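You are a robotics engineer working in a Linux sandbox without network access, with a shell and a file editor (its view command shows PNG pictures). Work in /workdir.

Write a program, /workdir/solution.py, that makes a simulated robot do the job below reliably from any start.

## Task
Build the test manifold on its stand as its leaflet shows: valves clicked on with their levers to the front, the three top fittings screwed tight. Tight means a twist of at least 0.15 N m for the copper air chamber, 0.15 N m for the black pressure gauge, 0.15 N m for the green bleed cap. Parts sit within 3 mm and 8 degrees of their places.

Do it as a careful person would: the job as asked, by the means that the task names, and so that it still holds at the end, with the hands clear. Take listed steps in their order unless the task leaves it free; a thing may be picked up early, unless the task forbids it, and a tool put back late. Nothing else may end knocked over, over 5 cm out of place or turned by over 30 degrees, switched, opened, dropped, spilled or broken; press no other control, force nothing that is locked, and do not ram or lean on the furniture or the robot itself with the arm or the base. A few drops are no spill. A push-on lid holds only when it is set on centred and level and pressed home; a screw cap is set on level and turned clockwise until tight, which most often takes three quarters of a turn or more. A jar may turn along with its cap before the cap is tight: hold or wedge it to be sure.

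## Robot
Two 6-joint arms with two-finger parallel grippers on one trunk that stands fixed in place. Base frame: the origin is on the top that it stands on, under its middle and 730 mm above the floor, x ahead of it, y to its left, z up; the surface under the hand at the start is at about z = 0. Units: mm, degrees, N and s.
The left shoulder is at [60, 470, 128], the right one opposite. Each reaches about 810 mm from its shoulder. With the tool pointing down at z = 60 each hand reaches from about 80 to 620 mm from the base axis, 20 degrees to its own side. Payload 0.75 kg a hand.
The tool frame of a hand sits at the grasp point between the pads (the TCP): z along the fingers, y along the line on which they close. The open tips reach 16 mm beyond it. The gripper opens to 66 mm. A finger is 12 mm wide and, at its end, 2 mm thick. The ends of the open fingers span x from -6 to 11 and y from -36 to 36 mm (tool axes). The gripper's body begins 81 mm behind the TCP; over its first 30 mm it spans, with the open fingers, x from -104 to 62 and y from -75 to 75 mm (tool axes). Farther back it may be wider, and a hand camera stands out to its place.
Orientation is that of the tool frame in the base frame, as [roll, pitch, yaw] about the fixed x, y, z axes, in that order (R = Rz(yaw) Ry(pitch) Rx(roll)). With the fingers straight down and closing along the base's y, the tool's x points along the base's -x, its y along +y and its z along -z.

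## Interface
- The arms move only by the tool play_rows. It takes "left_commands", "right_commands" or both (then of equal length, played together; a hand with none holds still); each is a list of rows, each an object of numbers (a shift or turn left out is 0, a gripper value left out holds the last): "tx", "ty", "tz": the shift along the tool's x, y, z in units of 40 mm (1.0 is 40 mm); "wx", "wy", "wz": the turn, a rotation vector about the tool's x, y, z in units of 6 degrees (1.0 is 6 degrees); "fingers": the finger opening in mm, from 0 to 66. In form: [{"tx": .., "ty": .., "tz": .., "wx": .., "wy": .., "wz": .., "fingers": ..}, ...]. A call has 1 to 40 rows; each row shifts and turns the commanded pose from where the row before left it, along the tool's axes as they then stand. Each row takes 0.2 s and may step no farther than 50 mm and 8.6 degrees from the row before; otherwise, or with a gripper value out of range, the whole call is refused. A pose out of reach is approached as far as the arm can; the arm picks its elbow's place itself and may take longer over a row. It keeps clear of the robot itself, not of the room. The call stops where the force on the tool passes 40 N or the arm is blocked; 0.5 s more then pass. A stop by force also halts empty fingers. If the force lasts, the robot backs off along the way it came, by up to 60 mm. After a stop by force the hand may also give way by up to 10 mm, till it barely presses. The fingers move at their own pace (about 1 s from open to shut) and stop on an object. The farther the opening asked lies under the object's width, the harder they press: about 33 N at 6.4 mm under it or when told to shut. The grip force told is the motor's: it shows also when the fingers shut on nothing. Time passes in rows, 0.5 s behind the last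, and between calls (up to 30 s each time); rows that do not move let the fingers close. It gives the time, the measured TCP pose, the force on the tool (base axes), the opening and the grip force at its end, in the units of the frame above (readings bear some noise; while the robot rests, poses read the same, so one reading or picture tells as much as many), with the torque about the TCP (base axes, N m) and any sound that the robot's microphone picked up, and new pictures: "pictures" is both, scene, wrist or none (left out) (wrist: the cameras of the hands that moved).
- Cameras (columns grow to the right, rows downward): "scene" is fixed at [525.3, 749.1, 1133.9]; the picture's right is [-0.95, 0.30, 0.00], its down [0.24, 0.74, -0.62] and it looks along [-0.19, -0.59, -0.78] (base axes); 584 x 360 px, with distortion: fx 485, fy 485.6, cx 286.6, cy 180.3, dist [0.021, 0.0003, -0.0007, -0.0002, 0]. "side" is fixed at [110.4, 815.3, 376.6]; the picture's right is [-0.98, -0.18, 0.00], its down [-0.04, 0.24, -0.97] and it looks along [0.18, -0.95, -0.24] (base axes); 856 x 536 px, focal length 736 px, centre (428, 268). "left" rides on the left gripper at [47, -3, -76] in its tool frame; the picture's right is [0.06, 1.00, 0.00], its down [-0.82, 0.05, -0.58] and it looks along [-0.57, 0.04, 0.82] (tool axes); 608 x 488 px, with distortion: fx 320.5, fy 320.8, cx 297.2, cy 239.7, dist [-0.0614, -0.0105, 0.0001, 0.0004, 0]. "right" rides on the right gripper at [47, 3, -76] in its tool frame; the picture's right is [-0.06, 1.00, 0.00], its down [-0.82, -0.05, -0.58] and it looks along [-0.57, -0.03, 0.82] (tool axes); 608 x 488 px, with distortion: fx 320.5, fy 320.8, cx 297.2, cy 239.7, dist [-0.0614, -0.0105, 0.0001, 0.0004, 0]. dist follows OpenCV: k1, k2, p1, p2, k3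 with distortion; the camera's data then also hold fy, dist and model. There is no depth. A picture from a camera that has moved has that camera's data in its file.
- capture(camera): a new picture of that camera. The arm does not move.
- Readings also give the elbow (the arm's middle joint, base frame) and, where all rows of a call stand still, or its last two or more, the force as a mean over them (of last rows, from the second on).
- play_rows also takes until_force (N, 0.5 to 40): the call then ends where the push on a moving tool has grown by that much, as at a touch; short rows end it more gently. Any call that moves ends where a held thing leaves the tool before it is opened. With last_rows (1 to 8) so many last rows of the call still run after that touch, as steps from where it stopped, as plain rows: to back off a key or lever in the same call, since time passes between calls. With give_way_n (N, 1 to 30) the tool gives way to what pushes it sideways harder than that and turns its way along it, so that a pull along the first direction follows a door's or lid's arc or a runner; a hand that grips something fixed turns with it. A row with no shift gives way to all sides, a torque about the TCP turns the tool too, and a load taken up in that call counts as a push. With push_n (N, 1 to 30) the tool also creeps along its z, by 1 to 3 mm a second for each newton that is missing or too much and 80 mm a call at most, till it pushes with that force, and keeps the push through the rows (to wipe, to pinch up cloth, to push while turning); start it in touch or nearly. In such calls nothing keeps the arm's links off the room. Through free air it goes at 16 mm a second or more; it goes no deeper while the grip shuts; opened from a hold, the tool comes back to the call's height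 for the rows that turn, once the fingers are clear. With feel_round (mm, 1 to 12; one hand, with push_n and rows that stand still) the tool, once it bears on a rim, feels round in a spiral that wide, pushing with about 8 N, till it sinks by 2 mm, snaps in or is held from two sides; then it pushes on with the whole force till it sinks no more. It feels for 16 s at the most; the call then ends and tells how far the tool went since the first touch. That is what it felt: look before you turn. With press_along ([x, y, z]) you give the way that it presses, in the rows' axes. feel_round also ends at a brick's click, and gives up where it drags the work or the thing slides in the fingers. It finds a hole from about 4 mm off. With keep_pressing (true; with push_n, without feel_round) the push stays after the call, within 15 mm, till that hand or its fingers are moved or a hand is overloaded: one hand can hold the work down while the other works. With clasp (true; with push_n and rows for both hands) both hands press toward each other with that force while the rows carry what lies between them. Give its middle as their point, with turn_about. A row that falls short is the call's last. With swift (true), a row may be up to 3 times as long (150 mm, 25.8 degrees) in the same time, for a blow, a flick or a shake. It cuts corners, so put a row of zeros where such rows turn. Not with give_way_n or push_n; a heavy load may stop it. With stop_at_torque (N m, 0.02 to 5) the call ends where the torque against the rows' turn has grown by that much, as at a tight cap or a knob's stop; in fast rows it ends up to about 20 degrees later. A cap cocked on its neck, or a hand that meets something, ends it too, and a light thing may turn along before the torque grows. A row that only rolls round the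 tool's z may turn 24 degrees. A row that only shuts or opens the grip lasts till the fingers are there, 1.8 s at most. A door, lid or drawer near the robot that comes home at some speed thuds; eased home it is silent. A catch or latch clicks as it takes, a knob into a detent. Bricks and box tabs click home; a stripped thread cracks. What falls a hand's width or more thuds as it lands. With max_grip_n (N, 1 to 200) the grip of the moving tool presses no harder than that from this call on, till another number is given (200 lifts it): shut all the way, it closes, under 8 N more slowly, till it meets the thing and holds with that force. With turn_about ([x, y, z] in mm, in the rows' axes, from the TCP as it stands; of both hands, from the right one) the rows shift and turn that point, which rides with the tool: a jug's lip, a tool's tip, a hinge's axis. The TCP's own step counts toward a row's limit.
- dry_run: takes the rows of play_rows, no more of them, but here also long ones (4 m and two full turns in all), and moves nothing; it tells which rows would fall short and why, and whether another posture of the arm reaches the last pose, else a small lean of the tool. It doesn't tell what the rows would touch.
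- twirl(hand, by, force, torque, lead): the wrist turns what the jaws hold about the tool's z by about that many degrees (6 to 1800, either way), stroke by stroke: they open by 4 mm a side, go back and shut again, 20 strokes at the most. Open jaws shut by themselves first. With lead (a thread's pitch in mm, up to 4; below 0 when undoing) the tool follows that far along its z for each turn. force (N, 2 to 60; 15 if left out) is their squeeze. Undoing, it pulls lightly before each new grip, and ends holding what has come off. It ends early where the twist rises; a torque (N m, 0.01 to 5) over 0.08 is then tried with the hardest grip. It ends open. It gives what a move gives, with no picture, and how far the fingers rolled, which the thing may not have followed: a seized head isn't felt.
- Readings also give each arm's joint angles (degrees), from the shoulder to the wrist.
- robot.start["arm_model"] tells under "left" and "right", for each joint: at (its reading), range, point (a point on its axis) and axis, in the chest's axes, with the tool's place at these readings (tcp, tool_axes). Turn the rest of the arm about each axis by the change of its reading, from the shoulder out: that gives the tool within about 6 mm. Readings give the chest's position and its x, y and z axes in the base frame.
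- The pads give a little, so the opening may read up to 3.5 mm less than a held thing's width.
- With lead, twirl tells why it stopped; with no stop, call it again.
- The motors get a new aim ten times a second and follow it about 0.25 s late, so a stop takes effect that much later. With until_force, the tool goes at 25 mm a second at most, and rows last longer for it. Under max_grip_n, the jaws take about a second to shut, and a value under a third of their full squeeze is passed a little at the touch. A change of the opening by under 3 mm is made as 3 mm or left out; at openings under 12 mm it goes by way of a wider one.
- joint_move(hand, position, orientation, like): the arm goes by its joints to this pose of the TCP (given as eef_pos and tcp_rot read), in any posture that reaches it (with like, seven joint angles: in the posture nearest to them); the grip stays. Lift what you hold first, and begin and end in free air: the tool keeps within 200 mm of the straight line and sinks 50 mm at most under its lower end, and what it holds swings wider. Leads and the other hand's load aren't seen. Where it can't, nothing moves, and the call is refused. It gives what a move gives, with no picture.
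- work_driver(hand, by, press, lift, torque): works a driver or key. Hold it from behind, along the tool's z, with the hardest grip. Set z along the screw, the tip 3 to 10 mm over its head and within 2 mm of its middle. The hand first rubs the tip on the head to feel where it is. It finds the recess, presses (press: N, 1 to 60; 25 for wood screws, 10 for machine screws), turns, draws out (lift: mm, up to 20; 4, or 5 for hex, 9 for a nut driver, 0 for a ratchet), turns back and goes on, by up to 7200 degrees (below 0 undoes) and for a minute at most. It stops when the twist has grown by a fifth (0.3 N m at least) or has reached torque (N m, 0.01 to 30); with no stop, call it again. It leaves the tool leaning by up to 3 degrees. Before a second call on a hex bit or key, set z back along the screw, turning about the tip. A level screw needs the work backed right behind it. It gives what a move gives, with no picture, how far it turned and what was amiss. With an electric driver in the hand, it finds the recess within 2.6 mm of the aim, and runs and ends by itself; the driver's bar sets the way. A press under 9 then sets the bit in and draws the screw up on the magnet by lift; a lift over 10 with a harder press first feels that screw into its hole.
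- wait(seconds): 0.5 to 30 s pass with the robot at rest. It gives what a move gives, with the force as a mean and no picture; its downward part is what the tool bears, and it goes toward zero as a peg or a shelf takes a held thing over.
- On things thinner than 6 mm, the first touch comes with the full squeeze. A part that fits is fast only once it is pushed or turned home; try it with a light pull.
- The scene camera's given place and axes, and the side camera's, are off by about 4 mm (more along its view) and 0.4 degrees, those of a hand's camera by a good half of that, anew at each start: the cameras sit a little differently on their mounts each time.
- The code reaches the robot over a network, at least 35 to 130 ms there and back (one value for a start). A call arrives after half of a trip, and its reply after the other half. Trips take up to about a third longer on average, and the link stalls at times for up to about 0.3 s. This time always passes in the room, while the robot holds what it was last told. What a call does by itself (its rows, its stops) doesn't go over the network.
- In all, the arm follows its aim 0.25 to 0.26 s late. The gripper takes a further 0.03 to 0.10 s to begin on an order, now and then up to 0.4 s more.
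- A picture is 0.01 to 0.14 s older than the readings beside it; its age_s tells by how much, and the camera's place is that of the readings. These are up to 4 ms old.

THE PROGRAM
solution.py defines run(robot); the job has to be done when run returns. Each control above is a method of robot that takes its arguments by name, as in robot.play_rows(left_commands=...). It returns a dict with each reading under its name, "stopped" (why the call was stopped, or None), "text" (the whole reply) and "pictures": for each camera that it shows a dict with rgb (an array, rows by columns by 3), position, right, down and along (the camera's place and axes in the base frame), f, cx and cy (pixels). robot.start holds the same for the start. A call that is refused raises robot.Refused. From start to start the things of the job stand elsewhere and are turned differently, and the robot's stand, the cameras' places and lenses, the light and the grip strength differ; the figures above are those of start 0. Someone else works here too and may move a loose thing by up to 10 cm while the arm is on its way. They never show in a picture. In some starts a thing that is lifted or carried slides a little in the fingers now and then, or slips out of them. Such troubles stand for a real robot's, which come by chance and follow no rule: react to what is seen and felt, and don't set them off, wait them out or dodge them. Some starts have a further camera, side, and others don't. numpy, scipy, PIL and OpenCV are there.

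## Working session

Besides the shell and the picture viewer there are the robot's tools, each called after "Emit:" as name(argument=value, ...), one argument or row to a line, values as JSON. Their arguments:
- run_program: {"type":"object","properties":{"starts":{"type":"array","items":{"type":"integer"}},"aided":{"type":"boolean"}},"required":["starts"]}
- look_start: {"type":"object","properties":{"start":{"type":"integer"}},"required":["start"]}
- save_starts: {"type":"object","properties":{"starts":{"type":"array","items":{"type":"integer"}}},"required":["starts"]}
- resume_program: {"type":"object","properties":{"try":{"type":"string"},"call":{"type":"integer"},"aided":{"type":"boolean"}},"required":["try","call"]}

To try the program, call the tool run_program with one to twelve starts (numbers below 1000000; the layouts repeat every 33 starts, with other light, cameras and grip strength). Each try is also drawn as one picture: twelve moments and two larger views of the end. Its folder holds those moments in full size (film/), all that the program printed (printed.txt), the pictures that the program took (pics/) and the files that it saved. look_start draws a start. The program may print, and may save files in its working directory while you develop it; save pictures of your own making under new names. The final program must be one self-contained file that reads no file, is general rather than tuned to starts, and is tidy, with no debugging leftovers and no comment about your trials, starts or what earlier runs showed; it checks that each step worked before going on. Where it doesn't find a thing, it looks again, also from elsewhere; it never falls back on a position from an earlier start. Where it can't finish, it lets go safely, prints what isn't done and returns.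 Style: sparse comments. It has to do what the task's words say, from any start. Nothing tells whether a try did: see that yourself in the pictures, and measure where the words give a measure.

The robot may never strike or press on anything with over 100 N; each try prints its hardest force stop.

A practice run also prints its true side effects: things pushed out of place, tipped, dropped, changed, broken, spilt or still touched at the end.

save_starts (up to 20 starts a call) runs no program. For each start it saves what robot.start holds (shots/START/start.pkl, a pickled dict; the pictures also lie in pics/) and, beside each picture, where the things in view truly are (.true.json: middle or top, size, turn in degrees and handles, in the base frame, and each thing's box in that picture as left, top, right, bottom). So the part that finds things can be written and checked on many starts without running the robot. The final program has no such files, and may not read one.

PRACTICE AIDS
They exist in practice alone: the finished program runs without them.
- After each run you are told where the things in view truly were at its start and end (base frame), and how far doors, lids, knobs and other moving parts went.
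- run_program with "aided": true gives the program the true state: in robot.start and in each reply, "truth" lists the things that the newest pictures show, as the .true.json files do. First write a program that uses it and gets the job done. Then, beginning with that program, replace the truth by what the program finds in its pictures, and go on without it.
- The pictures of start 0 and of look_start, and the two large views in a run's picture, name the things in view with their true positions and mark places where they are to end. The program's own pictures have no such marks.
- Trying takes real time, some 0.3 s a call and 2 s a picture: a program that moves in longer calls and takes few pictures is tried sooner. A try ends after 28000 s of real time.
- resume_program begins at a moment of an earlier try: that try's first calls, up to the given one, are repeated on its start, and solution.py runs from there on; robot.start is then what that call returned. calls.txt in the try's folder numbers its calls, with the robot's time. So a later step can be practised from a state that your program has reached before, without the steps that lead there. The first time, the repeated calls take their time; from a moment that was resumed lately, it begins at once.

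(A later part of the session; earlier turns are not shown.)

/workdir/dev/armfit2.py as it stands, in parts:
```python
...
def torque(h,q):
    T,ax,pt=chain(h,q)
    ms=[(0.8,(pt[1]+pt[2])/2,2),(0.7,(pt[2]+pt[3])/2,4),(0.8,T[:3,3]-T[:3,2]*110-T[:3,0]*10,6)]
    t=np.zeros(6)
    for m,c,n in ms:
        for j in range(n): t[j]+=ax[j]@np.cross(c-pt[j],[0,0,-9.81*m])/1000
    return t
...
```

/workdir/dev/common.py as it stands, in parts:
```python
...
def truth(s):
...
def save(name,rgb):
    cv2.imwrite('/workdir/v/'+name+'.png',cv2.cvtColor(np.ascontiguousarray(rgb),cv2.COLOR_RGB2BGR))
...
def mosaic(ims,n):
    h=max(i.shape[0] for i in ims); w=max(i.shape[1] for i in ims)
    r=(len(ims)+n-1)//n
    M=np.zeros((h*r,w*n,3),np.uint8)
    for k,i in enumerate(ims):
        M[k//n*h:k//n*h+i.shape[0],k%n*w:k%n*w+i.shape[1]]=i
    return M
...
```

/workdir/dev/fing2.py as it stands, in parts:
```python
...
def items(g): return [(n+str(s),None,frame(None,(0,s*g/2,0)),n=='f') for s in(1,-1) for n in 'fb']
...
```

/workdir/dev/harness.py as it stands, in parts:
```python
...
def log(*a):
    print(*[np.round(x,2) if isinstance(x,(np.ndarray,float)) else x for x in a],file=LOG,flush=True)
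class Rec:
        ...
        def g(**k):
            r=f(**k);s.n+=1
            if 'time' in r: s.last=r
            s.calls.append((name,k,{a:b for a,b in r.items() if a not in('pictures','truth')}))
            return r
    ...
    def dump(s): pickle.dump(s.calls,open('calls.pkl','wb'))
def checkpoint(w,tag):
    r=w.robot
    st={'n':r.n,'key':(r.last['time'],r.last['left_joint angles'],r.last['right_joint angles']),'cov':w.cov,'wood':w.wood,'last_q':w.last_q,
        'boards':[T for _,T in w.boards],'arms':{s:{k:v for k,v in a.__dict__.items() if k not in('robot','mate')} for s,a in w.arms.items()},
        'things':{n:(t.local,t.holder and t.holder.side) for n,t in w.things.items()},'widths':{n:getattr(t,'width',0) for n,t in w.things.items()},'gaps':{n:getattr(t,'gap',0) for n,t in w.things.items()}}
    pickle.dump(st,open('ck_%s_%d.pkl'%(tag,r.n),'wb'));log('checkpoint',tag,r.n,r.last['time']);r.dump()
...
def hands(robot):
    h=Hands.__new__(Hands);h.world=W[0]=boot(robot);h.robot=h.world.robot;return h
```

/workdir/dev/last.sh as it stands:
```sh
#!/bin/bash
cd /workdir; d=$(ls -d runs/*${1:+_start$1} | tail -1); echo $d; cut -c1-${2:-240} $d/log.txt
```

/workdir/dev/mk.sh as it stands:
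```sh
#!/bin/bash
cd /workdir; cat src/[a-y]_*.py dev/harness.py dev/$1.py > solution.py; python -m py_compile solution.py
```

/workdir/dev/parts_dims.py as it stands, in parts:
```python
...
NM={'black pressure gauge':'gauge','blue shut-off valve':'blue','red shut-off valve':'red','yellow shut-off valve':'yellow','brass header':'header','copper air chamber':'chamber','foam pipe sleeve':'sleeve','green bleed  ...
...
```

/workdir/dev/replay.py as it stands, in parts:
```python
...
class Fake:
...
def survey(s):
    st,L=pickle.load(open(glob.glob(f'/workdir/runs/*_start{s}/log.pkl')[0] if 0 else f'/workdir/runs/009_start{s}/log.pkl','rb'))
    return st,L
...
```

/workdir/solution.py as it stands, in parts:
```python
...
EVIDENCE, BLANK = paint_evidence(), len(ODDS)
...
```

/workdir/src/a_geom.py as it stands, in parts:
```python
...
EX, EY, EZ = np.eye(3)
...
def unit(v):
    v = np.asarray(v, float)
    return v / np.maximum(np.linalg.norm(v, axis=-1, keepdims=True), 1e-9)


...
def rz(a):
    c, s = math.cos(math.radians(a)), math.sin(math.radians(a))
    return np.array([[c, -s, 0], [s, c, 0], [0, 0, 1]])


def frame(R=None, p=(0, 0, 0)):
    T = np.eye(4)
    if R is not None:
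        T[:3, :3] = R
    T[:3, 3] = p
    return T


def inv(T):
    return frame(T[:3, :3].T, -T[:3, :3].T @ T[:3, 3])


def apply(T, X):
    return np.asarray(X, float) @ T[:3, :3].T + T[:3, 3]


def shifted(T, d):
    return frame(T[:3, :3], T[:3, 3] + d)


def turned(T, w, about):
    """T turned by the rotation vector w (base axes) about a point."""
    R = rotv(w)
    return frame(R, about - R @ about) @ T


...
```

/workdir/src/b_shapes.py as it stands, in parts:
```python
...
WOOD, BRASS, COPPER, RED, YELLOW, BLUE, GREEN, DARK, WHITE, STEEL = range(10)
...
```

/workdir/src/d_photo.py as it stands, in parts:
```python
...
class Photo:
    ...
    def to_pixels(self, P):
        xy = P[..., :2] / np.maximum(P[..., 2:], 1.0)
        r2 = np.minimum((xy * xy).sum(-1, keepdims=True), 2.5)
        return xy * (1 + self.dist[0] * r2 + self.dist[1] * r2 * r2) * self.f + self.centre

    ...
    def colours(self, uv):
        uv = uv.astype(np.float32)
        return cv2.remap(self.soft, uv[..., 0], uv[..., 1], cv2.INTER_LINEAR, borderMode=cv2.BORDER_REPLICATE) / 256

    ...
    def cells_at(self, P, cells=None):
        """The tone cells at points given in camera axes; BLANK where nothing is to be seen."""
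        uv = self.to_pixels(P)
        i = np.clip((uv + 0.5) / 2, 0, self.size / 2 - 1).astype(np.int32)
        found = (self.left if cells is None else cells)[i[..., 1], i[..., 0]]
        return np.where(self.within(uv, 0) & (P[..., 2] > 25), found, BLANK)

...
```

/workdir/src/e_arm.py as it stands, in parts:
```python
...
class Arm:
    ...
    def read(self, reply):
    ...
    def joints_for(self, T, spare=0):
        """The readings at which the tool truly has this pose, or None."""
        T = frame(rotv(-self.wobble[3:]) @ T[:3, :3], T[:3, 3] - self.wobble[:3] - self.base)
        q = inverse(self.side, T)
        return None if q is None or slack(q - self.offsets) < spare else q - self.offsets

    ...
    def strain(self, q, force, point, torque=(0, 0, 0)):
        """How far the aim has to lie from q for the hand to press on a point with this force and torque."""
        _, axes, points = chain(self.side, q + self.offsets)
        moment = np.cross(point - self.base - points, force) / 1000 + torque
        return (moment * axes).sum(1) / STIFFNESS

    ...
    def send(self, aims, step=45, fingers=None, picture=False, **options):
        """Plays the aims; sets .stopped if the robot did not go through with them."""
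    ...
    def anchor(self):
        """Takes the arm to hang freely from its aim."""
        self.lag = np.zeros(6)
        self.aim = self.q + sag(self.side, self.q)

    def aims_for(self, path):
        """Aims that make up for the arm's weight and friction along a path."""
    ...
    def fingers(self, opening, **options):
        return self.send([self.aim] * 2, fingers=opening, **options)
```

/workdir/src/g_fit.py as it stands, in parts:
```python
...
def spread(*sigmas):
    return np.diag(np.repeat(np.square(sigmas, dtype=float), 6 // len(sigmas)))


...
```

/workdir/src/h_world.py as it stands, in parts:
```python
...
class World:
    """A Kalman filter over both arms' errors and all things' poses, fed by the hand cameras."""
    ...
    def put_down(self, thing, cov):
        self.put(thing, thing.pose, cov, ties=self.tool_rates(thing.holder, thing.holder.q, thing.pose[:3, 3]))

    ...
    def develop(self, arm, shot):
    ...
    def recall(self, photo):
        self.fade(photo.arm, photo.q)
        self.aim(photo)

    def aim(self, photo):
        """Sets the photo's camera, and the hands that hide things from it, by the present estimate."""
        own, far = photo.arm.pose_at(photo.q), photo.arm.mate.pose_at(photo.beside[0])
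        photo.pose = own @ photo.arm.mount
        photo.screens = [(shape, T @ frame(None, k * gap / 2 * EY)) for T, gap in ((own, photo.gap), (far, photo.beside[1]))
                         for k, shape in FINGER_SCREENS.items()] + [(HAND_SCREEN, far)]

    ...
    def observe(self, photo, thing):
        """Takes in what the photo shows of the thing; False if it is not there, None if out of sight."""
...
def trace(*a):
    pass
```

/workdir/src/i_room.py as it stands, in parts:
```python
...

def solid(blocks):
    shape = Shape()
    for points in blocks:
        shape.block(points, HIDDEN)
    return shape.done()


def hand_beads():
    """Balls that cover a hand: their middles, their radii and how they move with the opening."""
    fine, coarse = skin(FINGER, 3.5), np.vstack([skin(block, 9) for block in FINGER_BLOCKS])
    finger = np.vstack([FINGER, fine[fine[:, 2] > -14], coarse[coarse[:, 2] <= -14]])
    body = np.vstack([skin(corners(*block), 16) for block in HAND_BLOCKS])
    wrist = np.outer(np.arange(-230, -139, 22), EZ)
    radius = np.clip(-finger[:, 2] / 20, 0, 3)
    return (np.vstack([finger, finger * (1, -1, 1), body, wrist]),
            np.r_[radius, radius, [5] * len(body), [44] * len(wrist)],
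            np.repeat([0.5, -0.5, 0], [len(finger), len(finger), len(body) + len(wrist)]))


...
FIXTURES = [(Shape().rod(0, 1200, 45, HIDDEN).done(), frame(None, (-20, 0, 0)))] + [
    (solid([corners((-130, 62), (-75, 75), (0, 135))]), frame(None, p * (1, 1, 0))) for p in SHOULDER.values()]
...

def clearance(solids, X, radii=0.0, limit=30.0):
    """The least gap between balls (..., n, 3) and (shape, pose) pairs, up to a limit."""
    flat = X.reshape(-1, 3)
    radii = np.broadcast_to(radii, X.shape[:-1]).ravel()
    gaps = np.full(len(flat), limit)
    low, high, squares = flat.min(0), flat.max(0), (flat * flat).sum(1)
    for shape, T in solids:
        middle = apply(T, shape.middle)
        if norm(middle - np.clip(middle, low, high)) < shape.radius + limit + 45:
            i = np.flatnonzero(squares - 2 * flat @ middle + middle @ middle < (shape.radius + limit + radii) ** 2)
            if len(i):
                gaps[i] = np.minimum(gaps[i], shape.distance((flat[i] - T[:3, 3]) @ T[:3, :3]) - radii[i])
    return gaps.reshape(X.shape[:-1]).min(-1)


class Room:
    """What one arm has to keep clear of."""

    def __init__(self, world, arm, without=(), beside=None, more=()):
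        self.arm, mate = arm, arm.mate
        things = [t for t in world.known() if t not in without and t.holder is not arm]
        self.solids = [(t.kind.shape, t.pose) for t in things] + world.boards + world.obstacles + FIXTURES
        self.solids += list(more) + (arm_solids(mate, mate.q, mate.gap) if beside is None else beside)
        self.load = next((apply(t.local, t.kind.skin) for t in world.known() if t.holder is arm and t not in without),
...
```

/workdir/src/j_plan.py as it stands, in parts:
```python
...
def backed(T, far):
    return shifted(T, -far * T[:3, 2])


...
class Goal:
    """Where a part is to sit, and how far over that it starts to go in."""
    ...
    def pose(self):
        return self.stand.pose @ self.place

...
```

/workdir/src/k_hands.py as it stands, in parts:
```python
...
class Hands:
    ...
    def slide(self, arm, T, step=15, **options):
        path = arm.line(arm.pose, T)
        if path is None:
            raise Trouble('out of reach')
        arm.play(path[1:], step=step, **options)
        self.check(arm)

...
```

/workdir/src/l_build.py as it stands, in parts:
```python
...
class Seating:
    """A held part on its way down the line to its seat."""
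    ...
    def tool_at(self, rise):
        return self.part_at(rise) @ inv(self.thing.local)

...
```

View /workdir/runs/024_start4/film.png

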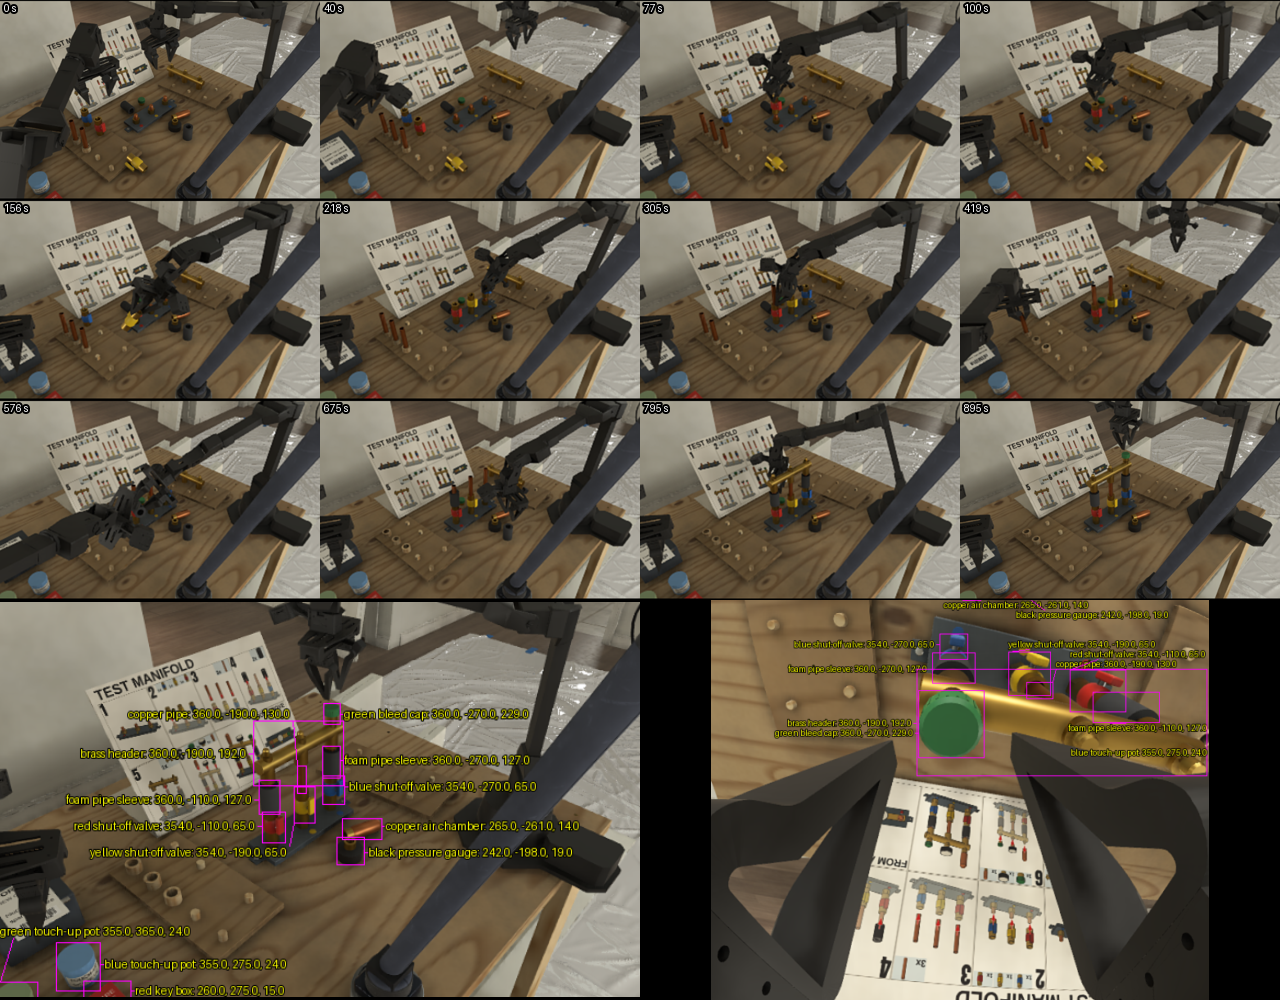

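```bash
cd /workdir; cat > dev/exp_screw2.py <<'E'
def run(robot):
    h=hands(robot);w=h.world;T=w.things
    t=T['cap'];g=Goal(t,w.stand,frame(None,(0,-80,226.3)),11.7,[T['header']]);g.lean=12
    try:
      a=t.holder;S=Seating(h,a,t,g,np.eye(4));a.anchor()
      h.slide(a,S.tool_at(2) if 0 else shifted(a.pose,(-1,0,8)),5);c=t.pose[:3,3].copy();T0=a.pose
      def turn(a0,a1,force,**o):
          path=[a.joints_for(turned(T0,(0,0,-x),c)) for x in np.linspace(a0,a1,2+int(abs(a1-a0)/8))[1:]]
          aims=[m+a.strain(q,-force*EZ,c) for m,q in zip(a.aims_for(path),path)]
          a.send(aims+[aims[-1]],**o)
      a0=0
      for s in range(6):
        a.fingers(0)
        for k in range(3):
          turn(a0,a0+40,2);a0+=40
          log(s,a0,'rise',S.rise,'tq',a.torque,'f',a.force,'lag',a.aim[5]-a.q[5],a.gap,a.q[5])
        tq=a.torque[2]
        a.fingers(t.width+10);turn(a0,a0-120,0);a0-=120
        checkpoint(w,'t%d'%s)
        if tq>0.2: break
      a.fingers(t.width+14);w.put_down(t,spread(1.5,3));h.slide(a,backed(a.pose,50),10)
    finally: w.robot.dump()
E
dev/mk.sh exp_screw2
```

```text
(no output)
```

Emit:
resume_program(
  try="024_start4",
  call=475,
)

```text
start 4: the program ran to its end; ended at 960 s after 33 calls; force stops 0; side effects: none; picture: runs/025_start4/film.png
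truly, at the start (base frame, mm): copper pipe middle [487.0, 110.0, 62.0], turned -86.0 degrees; copper pipe middle [431.0, 105.0, 62.0], turned -86.0 degrees; copper pipe middle [376.0, 101.0, 62.0], turned -86.0 degrees; foam pipe sleeve middle [176.0, -192.0, 27.0], turned -20.0 degrees; foam pipe sleeve middle [450.0, -142.0, 16.0], turned -94.0 degrees; brass header middle [408.0, -454.0, 44.0], turned -178.0 degrees; red shut-off valve middle [402.0, 21.0, 47.0], turned -86.0 degrees; yellow shut-off valve middle [207.0, 29.0, 19.0], turned 137.0 degrees; blue shut-off valve middle [477.0, 27.0, 47.0], turned -86.0 degrees; copper air chamber middle [265.0, -261.0, 14.0], turned -19.0 degrees; black pressure gauge middle [242.0, -198.0, 19.0], turned -123.0 degrees; green bleed cap middle [439.0, -210.0, 14.0], turned 101.0 degrees; pipe peg board middle [376.0, 61.0, 15.0], turned -86.0 degrees; fittings peg board middle [348.0, -445.0, 11.0], turned -82.0 degrees; blue touch-up pot middle [355.0, 275.0, 24.0], turned -90.0 degrees; owners label middle [470.0, 285.0, 75.0], turned -90.0 degrees
truly, at the end (base frame, mm): copper pipe middle [360.0, -270.0, 130.0], turned 78.0 degrees; copper pipe middle [360.0, -190.0, 130.0], turned 91.0 degrees; copper pipe middle [362.0, -110.0, 130.0], turned -80.0 degrees; foam pipe sleeve middle [360.0, -270.0, 127.0], turned -44.0 degrees; foam pipe sleeve middle [362.0, -110.0, 127.0], turned -36.0 degrees; brass header middle [361.0, -190.0, 192.0], turned -91.0 degrees; red shut-off valve middle [354.0, -110.0, 65.0], turned -91.0 degrees; yellow shut-off valve middle [354.0, -190.0, 65.0], turned -90.0 degrees; blue shut-off valve middle [353.0, -270.0, 65.0], turned -88.0 degrees; copper air chamber middle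 [265.0, -261.0, 14.0], turned -19.0 degrees; black pressure gauge middle [242.0, -198.0, 19.0], turned -123.0 degrees; green bleed cap middle [361.0, -270.0, 226.0], turned 83.0 degrees; yellow knob box middle [260.0, 365.0, 18.0], turned -87.0 degrees; red key box middle [260.0, 275.0, 15.0], turned -87.0 degrees; green touch-up pot middle [355.0, 365.0, 24.0], turned -90.0 degrees; blue touch-up pot middle [355.0, 275.0, 24.0], turned -90.0 degrees
```

```bash
cd /workdir; dev/last.sh 4 170
```

```text
runs/025_start4
restored (np.float64(0.0), '/workdir/runs/024_start4/ck_s4_475.pkl')
0 40 rise 1.06 tq [-0.02  0.04  0.06] f [-1.2 -0.5 -0.4] lag 0.92 28.6 54.88
0 80 rise 0.93 tq [-0.01 -0.03  0.05] f [-2.1 -0.2  0.3] lag 0.83 28.6 95.04
0 120 rise 0.82 tq [ 0.04 -0.03  0.09] f [-1.8 -0.8  0.4] lag 0.39 28.6 135.49
checkpoint t0 482 905.6
1 40 rise 0.58 tq [0.13 0.06 0.12] f [-2.9 -1.7  1.8] lag 0.49 28.4 55.31
1 80 rise 0.71 tq [ 0.06 -0.02  0.06] f [-1.2 -0.1 -0.7] lag 0.7 28.4 95.17
1 120 rise 0.39 tq [-0.15 -0.13  0.06] f [-1.3  0.2  0. ] lag 0.7 28.4 135.18
checkpoint t1 488 918.2
2 40 rise 1.26 tq [0.31 0.06 0.07] f [-0.5  0.  -0.6] lag 0.43 28.4 55.37
2 80 rise 1.01 tq [ 0.15 -0.08  0.07] f [-1.6  0.   1.4] lag 0.71 28.4 95.16
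2 120 rise 0.92 tq [-0.06 -0.05  0.08] f [-0.6 -1.   1.2] lag 0.68 28.4 135.2
checkpoint t2 494 930.6
3 40 rise 1.86 tq [0.01 0.09 0.09] f [-1.5 -0.9  2.6] lag 0.44 28.6 55.36
3 80 rise 1.81 tq [-0.14 -0.05  0.05] f [-1.7 -0.1  0.5] lag 0.66 28.6 95.21
3 120 rise 1.68 tq [ 0.   -0.01  0.09] f [-1.3 -0.2 -0.9] lag 0.33 28.6 135.55
checkpoint t3 500 943.5
4 40 rise 1.67 tq [0.15 0.11 0.09] f [-2.3 -0.7  3.8] lag 0.74 28.6 55.06
4 80 rise 1.55 tq [-0.08 -0.01  0.05] f [-1.4 -1.2  0.1] lag 0.62 28.6 95.25
4 120 rise 1.2 tq [-0.1   0.06  0.36] f [-2.6 -1.8  1.8] lag 1.0 28.4 134.88
checkpoint t4 506 956.4
```

```bash
cd /workdir
python - <<'E'
s=open('/workdir/dev/exp_screw2.py').read()
i=s.index("      a0=0")
s=s[:i].replace("h.slide(a,S.tool_at(2) if 0 else shifted(a.pose,(-1,0,8)),5);","")+'''      a0=0;a.fingers(0)
      for d in [70]+[6]*10+[15]*2:
          turn(a0,a0+d,2);a0+=d
          log(a0,'rise',S.rise,'tq',a.torque,'lag',a.aim[5]-a.q[5],a.gap,a.q[5],a.grip)
      a.fingers(t.width+14);w.put_down(t,spread(1.5,3));h.slide(a,backed(a.pose,50),10)
    finally: w.robot.dump()
'''
open('/workdir/dev/exp_screw3.py','w').write(s)
E
dev/mk.sh exp_screw3
```

```text
(no output)
```

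Emit:
resume_program(
  try="025_start4",
  call=500,
)

```text
start 4: the program crashed; ended at 960 s after 13 calls; force stops 0; side effects: manifold cap is still touched; picture: runs/026_start4/film.png
truly, at the start (base frame, mm): copper pipe middle [487.0, 110.0, 62.0], turned -86.0 degrees; copper pipe middle [431.0, 105.0, 62.0], turned -86.0 degrees; copper pipe middle [376.0, 101.0, 62.0], turned -86.0 degrees; foam pipe sleeve middle [176.0, -192.0, 27.0], turned -20.0 degrees; foam pipe sleeve middle [450.0, -142.0, 16.0], turned -94.0 degrees; brass header middle [408.0, -454.0, 44.0], turned -178.0 degrees; red shut-off valve middle [402.0, 21.0, 47.0], turned -86.0 degrees; yellow shut-off valve middle [207.0, 29.0, 19.0], turned 137.0 degrees; blue shut-off valve middle [477.0, 27.0, 47.0], turned -86.0 degrees; copper air chamber middle [265.0, -261.0, 14.0], turned -19.0 degrees; black pressure gauge middle [242.0, -198.0, 19.0], turned -123.0 degrees; green bleed cap middle [439.0, -210.0, 14.0], turned 101.0 degrees; pipe peg board middle [376.0, 61.0, 15.0], turned -86.0 degrees; fittings peg board middle [348.0, -445.0, 11.0], turned -82.0 degrees; blue touch-up pot middle [355.0, 275.0, 24.0], turned -90.0 degrees; owners label middle [470.0, 285.0, 75.0], turned -90.0 degrees
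truly, at the end (base frame, mm): copper pipe middle [357.0, -270.0, 130.0], turned 78.0 degrees; copper pipe middle [361.0, -190.0, 130.0], turned 90.0 degrees; copper pipe middle [365.0, -110.0, 131.0], turned -81.0 degrees; foam pipe sleeve middle [358.0, -270.0, 128.0], turned -44.0 degrees; foam pipe sleeve middle [364.0, -110.0, 128.0], turned -37.0 degrees; brass header middle [362.0, -190.0, 193.0], turned -95.0 degrees; red shut-off valve middle [354.0, -110.0, 66.0], turned -91.0 degrees; yellow shut-off valve middle [354.0, -190.0, 65.0], turned -90.0 degrees; blue shut-off valve middle [353.0, -270.0, 65.0], turned -88.0 degrees; copper air chamber middle [265.0, -261.0, 14.0], turned -19.0 degrees; black pressure gauge middle [242.0, -198.0, 19.0], turned -123.0 degrees; green bleed cap middle [355.0, -270.0, 227.0], turned 79.0 degrees; yellow knob box middle [260.0, 365.0, 18.0], turned -87.0 degrees; red key box middle [260.0, 275.0, 15.0], turned -87.0 degrees; green touch-up pot middle [355.0, 365.0, 24.0], turned -90.0 degrees; blue touch-up pot middle [355.0, 275.0, 24.0], turned -90.0 degrees
Traceback (most recent call last):
  File "solution.py", line 1901, in run
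    turn(a0,a0+d,2);a0+=d
    ~~~~^^^^^^^^^^^
  File "solution.py", line 1897, in turn
    aims=[m+a.strain(q,-force*EZ,c) for m,q in zip(a.aims_for(path),path)]
                                                   ~~~~~~~~~~^^^^^^
  File "solution.py", line 632, in aims_for
    self.lag = self.lag + (self.friction * np.sign(q - last) - self.lag) * np.minimum(1, np.abs(q - last) / 0.12)
                                                   ~~^~~~~~
TypeError: unsupported operand type(s) for -: 'NoneType' and 'float'
```

```bash
cd /workdir; dev/last.sh 4 170
```

```text
runs/026_start4
restored (np.float64(0.0), '/workdir/runs/025_start4/ck_t3_500.pkl')
70 rise 1.95 tq [ 0.18 -0.02  0.08] lag 0.44 28.6 85.42 33.6
76 rise 1.95 tq [ 0.09 -0.07  0.06] lag 0.88 28.6 91.0 33.0
82 rise 1.77 tq [ 0.06 -0.13  0.09] lag 0.66 28.6 97.24 33.2
88 rise 1.77 tq [-0.01 -0.04  0.13] lag 0.74 28.6 103.17 33.2
94 rise 1.76 tq [-0.07 -0.03  0.18] lag 0.97 28.6 108.95 33.1
100 rise 1.67 tq [ 0.   -0.04  0.27] lag 0.65 28.6 115.28 33.1
106 rise 1.67 tq [ 0.03 -0.04  0.31] lag 1.07 28.6 120.87 32.5
112 rise 1.67 tq [ 0.05 -0.03  0.3 ] lag 1.28 28.6 126.66 33.5
118 rise 1.55 tq [-0.04  0.02  0.41] lag 1.43 28.6 132.51 33.4
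124 rise 1.5 tq [0.09 0.05 0.32] lag 0.89 28.4 139.04 32.6
130 rise 1.48 tq [-0.15  0.04  0.51] lag 1.39 28.4 144.53 32.5
145 rise 1.43 tq [-0.05 -0.02  0.38] lag 1.15 28.4 159.75 32.3
```

```bash
cd /workdir
cd dev; cat common.py | head -46; export OMP_NUM_THREADS=1 OPENBLAS_NUM_THREADS=1; cat > t4.py <<'E'
from lib import *
from parts_dims import NM
import collections
D=collections.defaultdict(list)
for s in range(33):
    for x in truth(s): D[NM.get(x['name'],x['name'])].append(list(x['centre'])+[x.get('tilt',0)])
for k,v in D.items():
    v=np.array(v,float);print(k,len(v),v.min(0),v.max(0))
print([x for x in truth(3) if 'leaf' in x['name']])
print([(s,x['centre'][:2],x.get('turn',x.get('yaw'))) for s in range(33) for x in truth(s) if 'leaf' in x['name']])
E
python t4.py
```

```text
import pickle, json, numpy as np, cv2, glob, os
def load(s):
    return pickle.load(open(f'/workdir/shots/{s}/start.pkl','rb'))
def truth(s):
    T={}
    out=[]
    for f in sorted(glob.glob(f'/workdir/shots/{s}/pics/*.true.json')):
        for t in json.load(open(f))['things']:
            k=(t['name'],tuple(t['centre']))
            if k not in T:
                T[k]=t; out.append(t)
    return out
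def save(name,rgb):
    cv2.imwrite('/workdir/v/'+name+'.png',cv2.cvtColor(np.ascontiguousarray(rgb),cv2.COLOR_RGB2BGR))
def up(rgb,k):
    return cv2.resize(rgb,None,fx=k,fy=k,interpolation=cv2.INTER_CUBIC)
def mosaic(ims,n):
    h=max(i.shape[0] for i in ims); w=max(i.shape[1] for i in ims)
    r=(len(ims)+n-1)//n
    M=np.zeros((h*r,w*n,3),np.uint8)
    for k,i in enumerate(ims):
        M[k//n*h:k//n*h+i.shape[0],k%n*w:k%n*w+i.shape[1]]=i
    return M
from scipy.spatial.transform import Rotation as Rot
np.set_printoptions(suppress=True,precision=2,linewidth=200)
def camK(p):
    K=np.array([[p['f'],0,p['cx']],[0,p.get('fy',p['f']),p['cy']],[0,0,1.]])
    return K,np.array(p.get('dist',np.zeros(5)),float)
def camT(p):
    return np.array([p['right'],p['down'],p['along']],float).T,np.array(p['position'],float)
def proj(p,X,T=None):
    R,t=T if T is not None else camT(p)
    Y=(np.asarray(X,float)-t)@R
    K,d=camK(p)
    z=np.maximum(Y[...,2],1e-3)
    x=Y[...,0]/z;y=Y[...,1]/z;r2=np.minimum(x*x+y*y,2.5)
    k=1+d[0]*r2+d[1]*r2*r2
    return np.stack([K[0,0]*(x*k+2*d[2]*x*y+d[3]*(r2+2*x*x))+K[0,2],K[1,1]*(y*k+d[2]*(r2+2*y*y)+2*d[3]*x*y)+K[1,2]],-1)
def warp(p,o,u,v,w,h,T=None):
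    I,J=np.meshgrid(np.arange(w),np.arange(h))
    X=np.array(o,float)+I[...,None]*np.array(u,float)+J[...,None]*np.array(v,float)
    m=proj(p,X,T).astype(np.float32)
    return cv2.remap(p['rgb'],m[...,0],m[...,1],cv2.INTER_CUBIC)
def calpics(s):
    st,L=pickle.load(open(f'/workdir/runs/005_start{s}/log.pkl','rb'))
    return [(h,r,r['pictures'][h],q1-q0) for h,q0,q1,r in L if h!='scene' and r.get('pictures') and h in r['pictures']]
pipe 99 [234.  93.  62.   0.] [520. 239.  62.   0.]
sleeve 66 [  48. -192.   16.    0.] [577. 298.  39.  90.]
header 33 [ 149. -568.   14.    0.] [504. -63.  44. 101.]
red 33 [217.  11.  22.   0.] [449. 170.  47.  96.]
yellow 33 [115. -18.  14.   0.] [337. 189.  47. 103.]
blue 33 [332.  27.  18.   0.] [535. 155.  47.  90.]
chamber 33 [ 133. -540.   13.   90.] [561. -98.  26. 100.]
gauge 33 [ 131. -510.   19.    0.] [536. -24.  31. 180.]
cap 33 [ 164. -558.   14.    0.] [534. -57.  26. 180.]
pipe peg board 32 [246.  53.  15.   0.] [405. 197.  15.   0.]
fittings peg board 17 [ 291. -460.   11.    0.] [ 378. -312.   11.    0.]
blue touch-up pot 31 [305. 275.  24.   0.] [355. 375.  24.   0.]
owners label 31 [420. 285.  75.   0.] [470. 385.  75.   0.]
label feeder 2 [446. 335.  38.   0.] [446. 385.  38.   0.]
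green touch-up pot 1 [305. 465.  24.   0.] [305. 465.  24.   0.]
red key box 15 [260. 275.  15.   0.] [260. 375.  15.   0.]
leaflet 3 [ 566. -154.  133.    0.] [664.  25. 133.   0.]
[]
[(7, [664.0, -90.0], -90.0), (8, [657.0, -154.0], -90.0), (15, [566.0, 25.0], -98.0)]
```

```bash
cd /workdir/dev; export OMP_NUM_THREADS=1 OPENBLAS_NUM_THREADS=1; cat > t5.py <<'E'
from replay import *
import sys
def photos(s):
    f='/tmp/ph%d.pkl'%s
    st,L=survey(s);w=World(Fake(st));P=[]
    for h,q0,aim,r in L:
        for a in w.arms.values(): a.read(r)
        ph=w.develop(w.arms[h],r['pictures'][h]);w.observe(ph,w.stand);P.append(ph)
    for ph in P: w.recall(ph)
    return w,P
if __name__=='__main__':
  ims=[]
  for s in map(int,sys.argv[1:]):
    w,P=photos(s);t0=time.time()
    x,y,z=np.arange(-40,800,8.),np.arange(-700,600,8.),np.arange(4,290,8.)
    X=np.stack(np.meshgrid(x,y,z,indexing='ij'),-1).astype(np.float32)
    seen=np.zeros(X.shape[:3]);wood=seen.copy()
    rgb=np.zeros(X.shape[:2]+(3,));ww=np.zeros(X.shape[:2])
    for ph in P:
        Q=apply(inv(ph.pose),X);c=ph.cells_at(Q);seen+=c!=BLANK;wood+=EVIDENCE[c,WOOD]>-0.2*0+1e-3
        G=X[:,:,0]*(1,1,0);Q=apply(inv(ph.pose),G);k=(ph.cells_at(Q)!=BLANK)*(unit(G-ph.pose[:3,3])[...,2]**8)
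        rgb+=k[...,None]*ph.colours(ph.to_pixels(Q))*110/np.exp(ph.wood[2]);ww+=k
    occ=(wood<0.5+0.12*seen)
    h=np.cumprod(occ,2).sum(2)*8
    im=cv2.applyColorMap(np.clip(h*1.6,0,255).astype(np.uint8),cv2.COLORMAP_JET)[...,::-1].copy();im[seen[...,0]==0]=80;im[h==0]=0
    o=np.clip(rgb/(ww[...,None]+1e-9),0,255).astype(np.uint8)
    ims+=[cv2.resize(a[::-1,::-1],None,fx=3,fy=3,interpolation=cv2.INTER_NEAREST) for a in (o,im)];print(time.time()-t0)
  save('m',mosaic(ims,2))
E
python t5.py 0 4 14
```

```text
1.338127613067627
1.3236076831817627
1.4769372940063477
```

View /workdir/v/m.png

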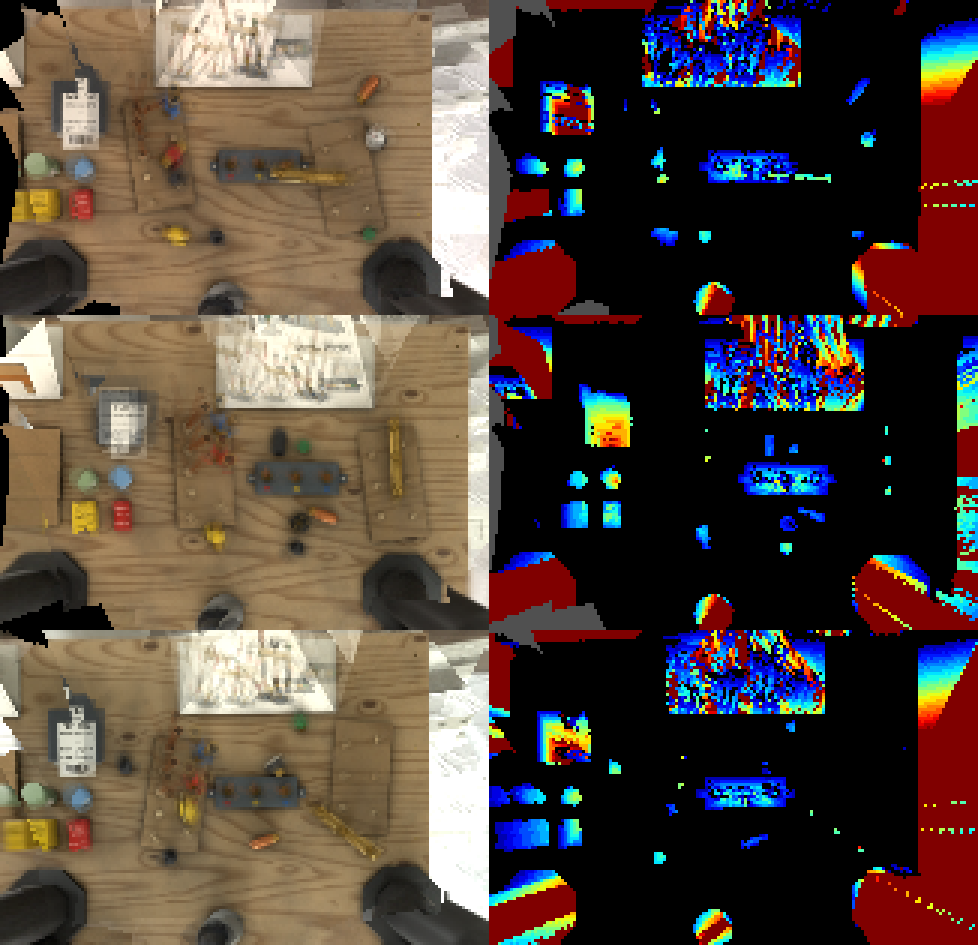

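```bash
cd /workdir; cat > src/g_map.py <<'E'

# ---------------------------------------------------------------- the table

CELL = 8.0
GRID = np.stack(np.meshgrid(np.arange(-40, 800, CELL), np.arange(-700, 600, CELL), [0], indexing='ij'), -1)[:, :, 0]
LEVELS = np.arange(6, 90, CELL)
LEAFLET = solid([[(x, y, z) for x, z in ((-4, 0), (-4, 6), (186, 270), (215, 270), (215, 0)) for y in (-214, 214)]])


def carve(photos):
    """For each cell of the table: how high it is hidden by something that is not wood, and how often it is seen."""
    X = (GRID[:, :, None] + np.outer(LEVELS, EZ)).astype(np.float32)
    seen, wood = np.zeros((2,) + X.shape[:3])
    for photo in photos:
        cells = photo.cells_at(apply(inv(photo.pose), X), photo.map)
        seen += cells != BLANK
        wood += EVIDENCE[cells, WOOD] > 0.1
    filled = (wood < 0.5 + 0.25 * seen) & (seen > 0)
    filled[..., :2] = filled[..., :3].any(2, keepdims=True)
    return filled.cumprod(2).sum(2) * CELL * (filled.sum(2) > 0), seen[..., 0]


def find_leaflet(photos):
    """The pose of the leaflet's foot, from the white that it shows over the table."""
    white, seen = np.zeros((2,) + GRID.shape[:2], np.float32)
    for photo in photos:
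        cells = photo.cells_at(apply(inv(photo.pose), GRID), photo.map)
        white, seen = white + np.maximum(EVIDENCE[cells, WHITE], 0), seen + (cells != BLANK)
    white = np.minimum(1, 2 * white / (seen + 0.3)).astype(np.float32)
    best = (0.4, None)
    around = np.stack(np.meshgrid(*[np.arange(-32, 33) * CELL] * 2, [0], indexing='ij'), -1)[:, :, 0]
    for yaw in range(-30, 31, 2):
        x, y = np.moveaxis(around @ rz(yaw), -1, 0)[:2]
        sheet = np.clip(x / CELL + 0.5, 0, 1) * (x < 60) * (np.abs(y) < 210)
        border = (x > -30) * (x < 60) * (np.abs(y) < 240) - sheet
        match = cv2.filter2D(white, -1, sheet / sheet.sum() - border / border.sum(), borderType=cv2.BORDER_CONSTANT)
        match[(GRID[..., 0] < 350) | (np.abs(GRID[..., 1]) > 400)] = 0
        if match.max() > best[0]:
            best = match.max(), frame(rz(yaw), GRID.reshape(-1, 3)[match.argmax()])
    trace('leaflet', *best)
    return best[1]


def cells_near(solids, margin, heights=(5, 20, 40)):
    return clearance(solids, GRID[:, :, None] + np.outer(heights, EZ), limit=margin + 1.0) < margin


def patches(mask):
    labels, count = ndimage.label(mask)
    return [labels == k + 1 for k in range(count)]
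E
python - <<'E'
s=open('/workdir/src/i_room.py').read()
import re
a=s.index("def solid(blocks)");b=s.index("def hand_beads")
solid=s[a:b];s=s[:a]+s[b:]
a=s.index("def clearance(");b=s.index("class Room")
cl=s[a:b];s=s[:a]+s[b:]
open('/workdir/src/i_room.py','w').write(s)
open('/workdir/src/b_shapes.py','a').write('\n\n'+solid+cl.rstrip()+'\n')
E
cd dev; export OMP_NUM_THREADS=1 OPENBLAS_NUM_THREADS=1; cat > t6.py <<'E'
from t5 import *
import lib
ims=[]
lib.trace=lambda a,*b: a=='leaflet' and print(a,b[0],b[1][:2,3],np.degrees(b[1][1,0]))
for s in SS:
    w,P=photos(s);print(s,w.stand.pose[:2,3],end=' ')
    h,seen=carve(P);L=find_leaflet(P)
    im=cv2.applyColorMap(np.clip(h*2.8,0,255).astype(np.uint8),cv2.COLORMAP_JET)[...,::-1].copy();im[seen==0]=80;im[(h==0)&(seen>0)]=0;im[(h==0)&(seen==1)]=40
    m=cells_near([(LEAFLET,L)],0.1,(1,));im[m&~ndimage.binary_erosion(m)]=255
    m=cells_near(FIXTURES,0.1,(1,));im[m&~ndimage.binary_erosion(m)]=255
    ims.append(cv2.resize(im[::-1,::-1],None,fx=2,fy=2,interpolation=cv2.INTER_NEAREST))
save('m',mosaic(ims,3))
E
python t6.py
```

```text
0 [351.79 -92.43] leaflet 0.87326455 [560. -20.] 0.0
4 [ 358.97 -192.7 ] leaflet 0.8427899 [ 544. -188.] -1.999593868184039
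7 [357.96 -91.5 ] leaflet 0.8706619 [560. -92.] 0.0
12 [311.5  -85.14] leaflet 0.8366495 [512. -84.] 0.0
13 [361.09 -86.22] leaflet 0.85658336 [552.  28.] 0.0
14 [361.07 -84.71] leaflet 0.8229095 [ 568. -100.] 0.0
19 [357.66 -91.87] leaflet 0.87510127 [560. -92.] 0.0
22 [360.75 -92.5 ] leaflet 0.8158144 [ 568. -116.] -1.999593868184039
24 [358.92 -94.7 ] leaflet 0.8452519 [544. -84.] 0.0
26 [351.5  -90.97] leaflet 0.8848179 [552. -60.] 0.0
27 [353.03 -90.65] leaflet 0.8828886 [536. -60.] 1.999593868184039
31 [357.51 -89.84] leaflet 0.8433927 [ 544. -148.] -5.989039784224798
```

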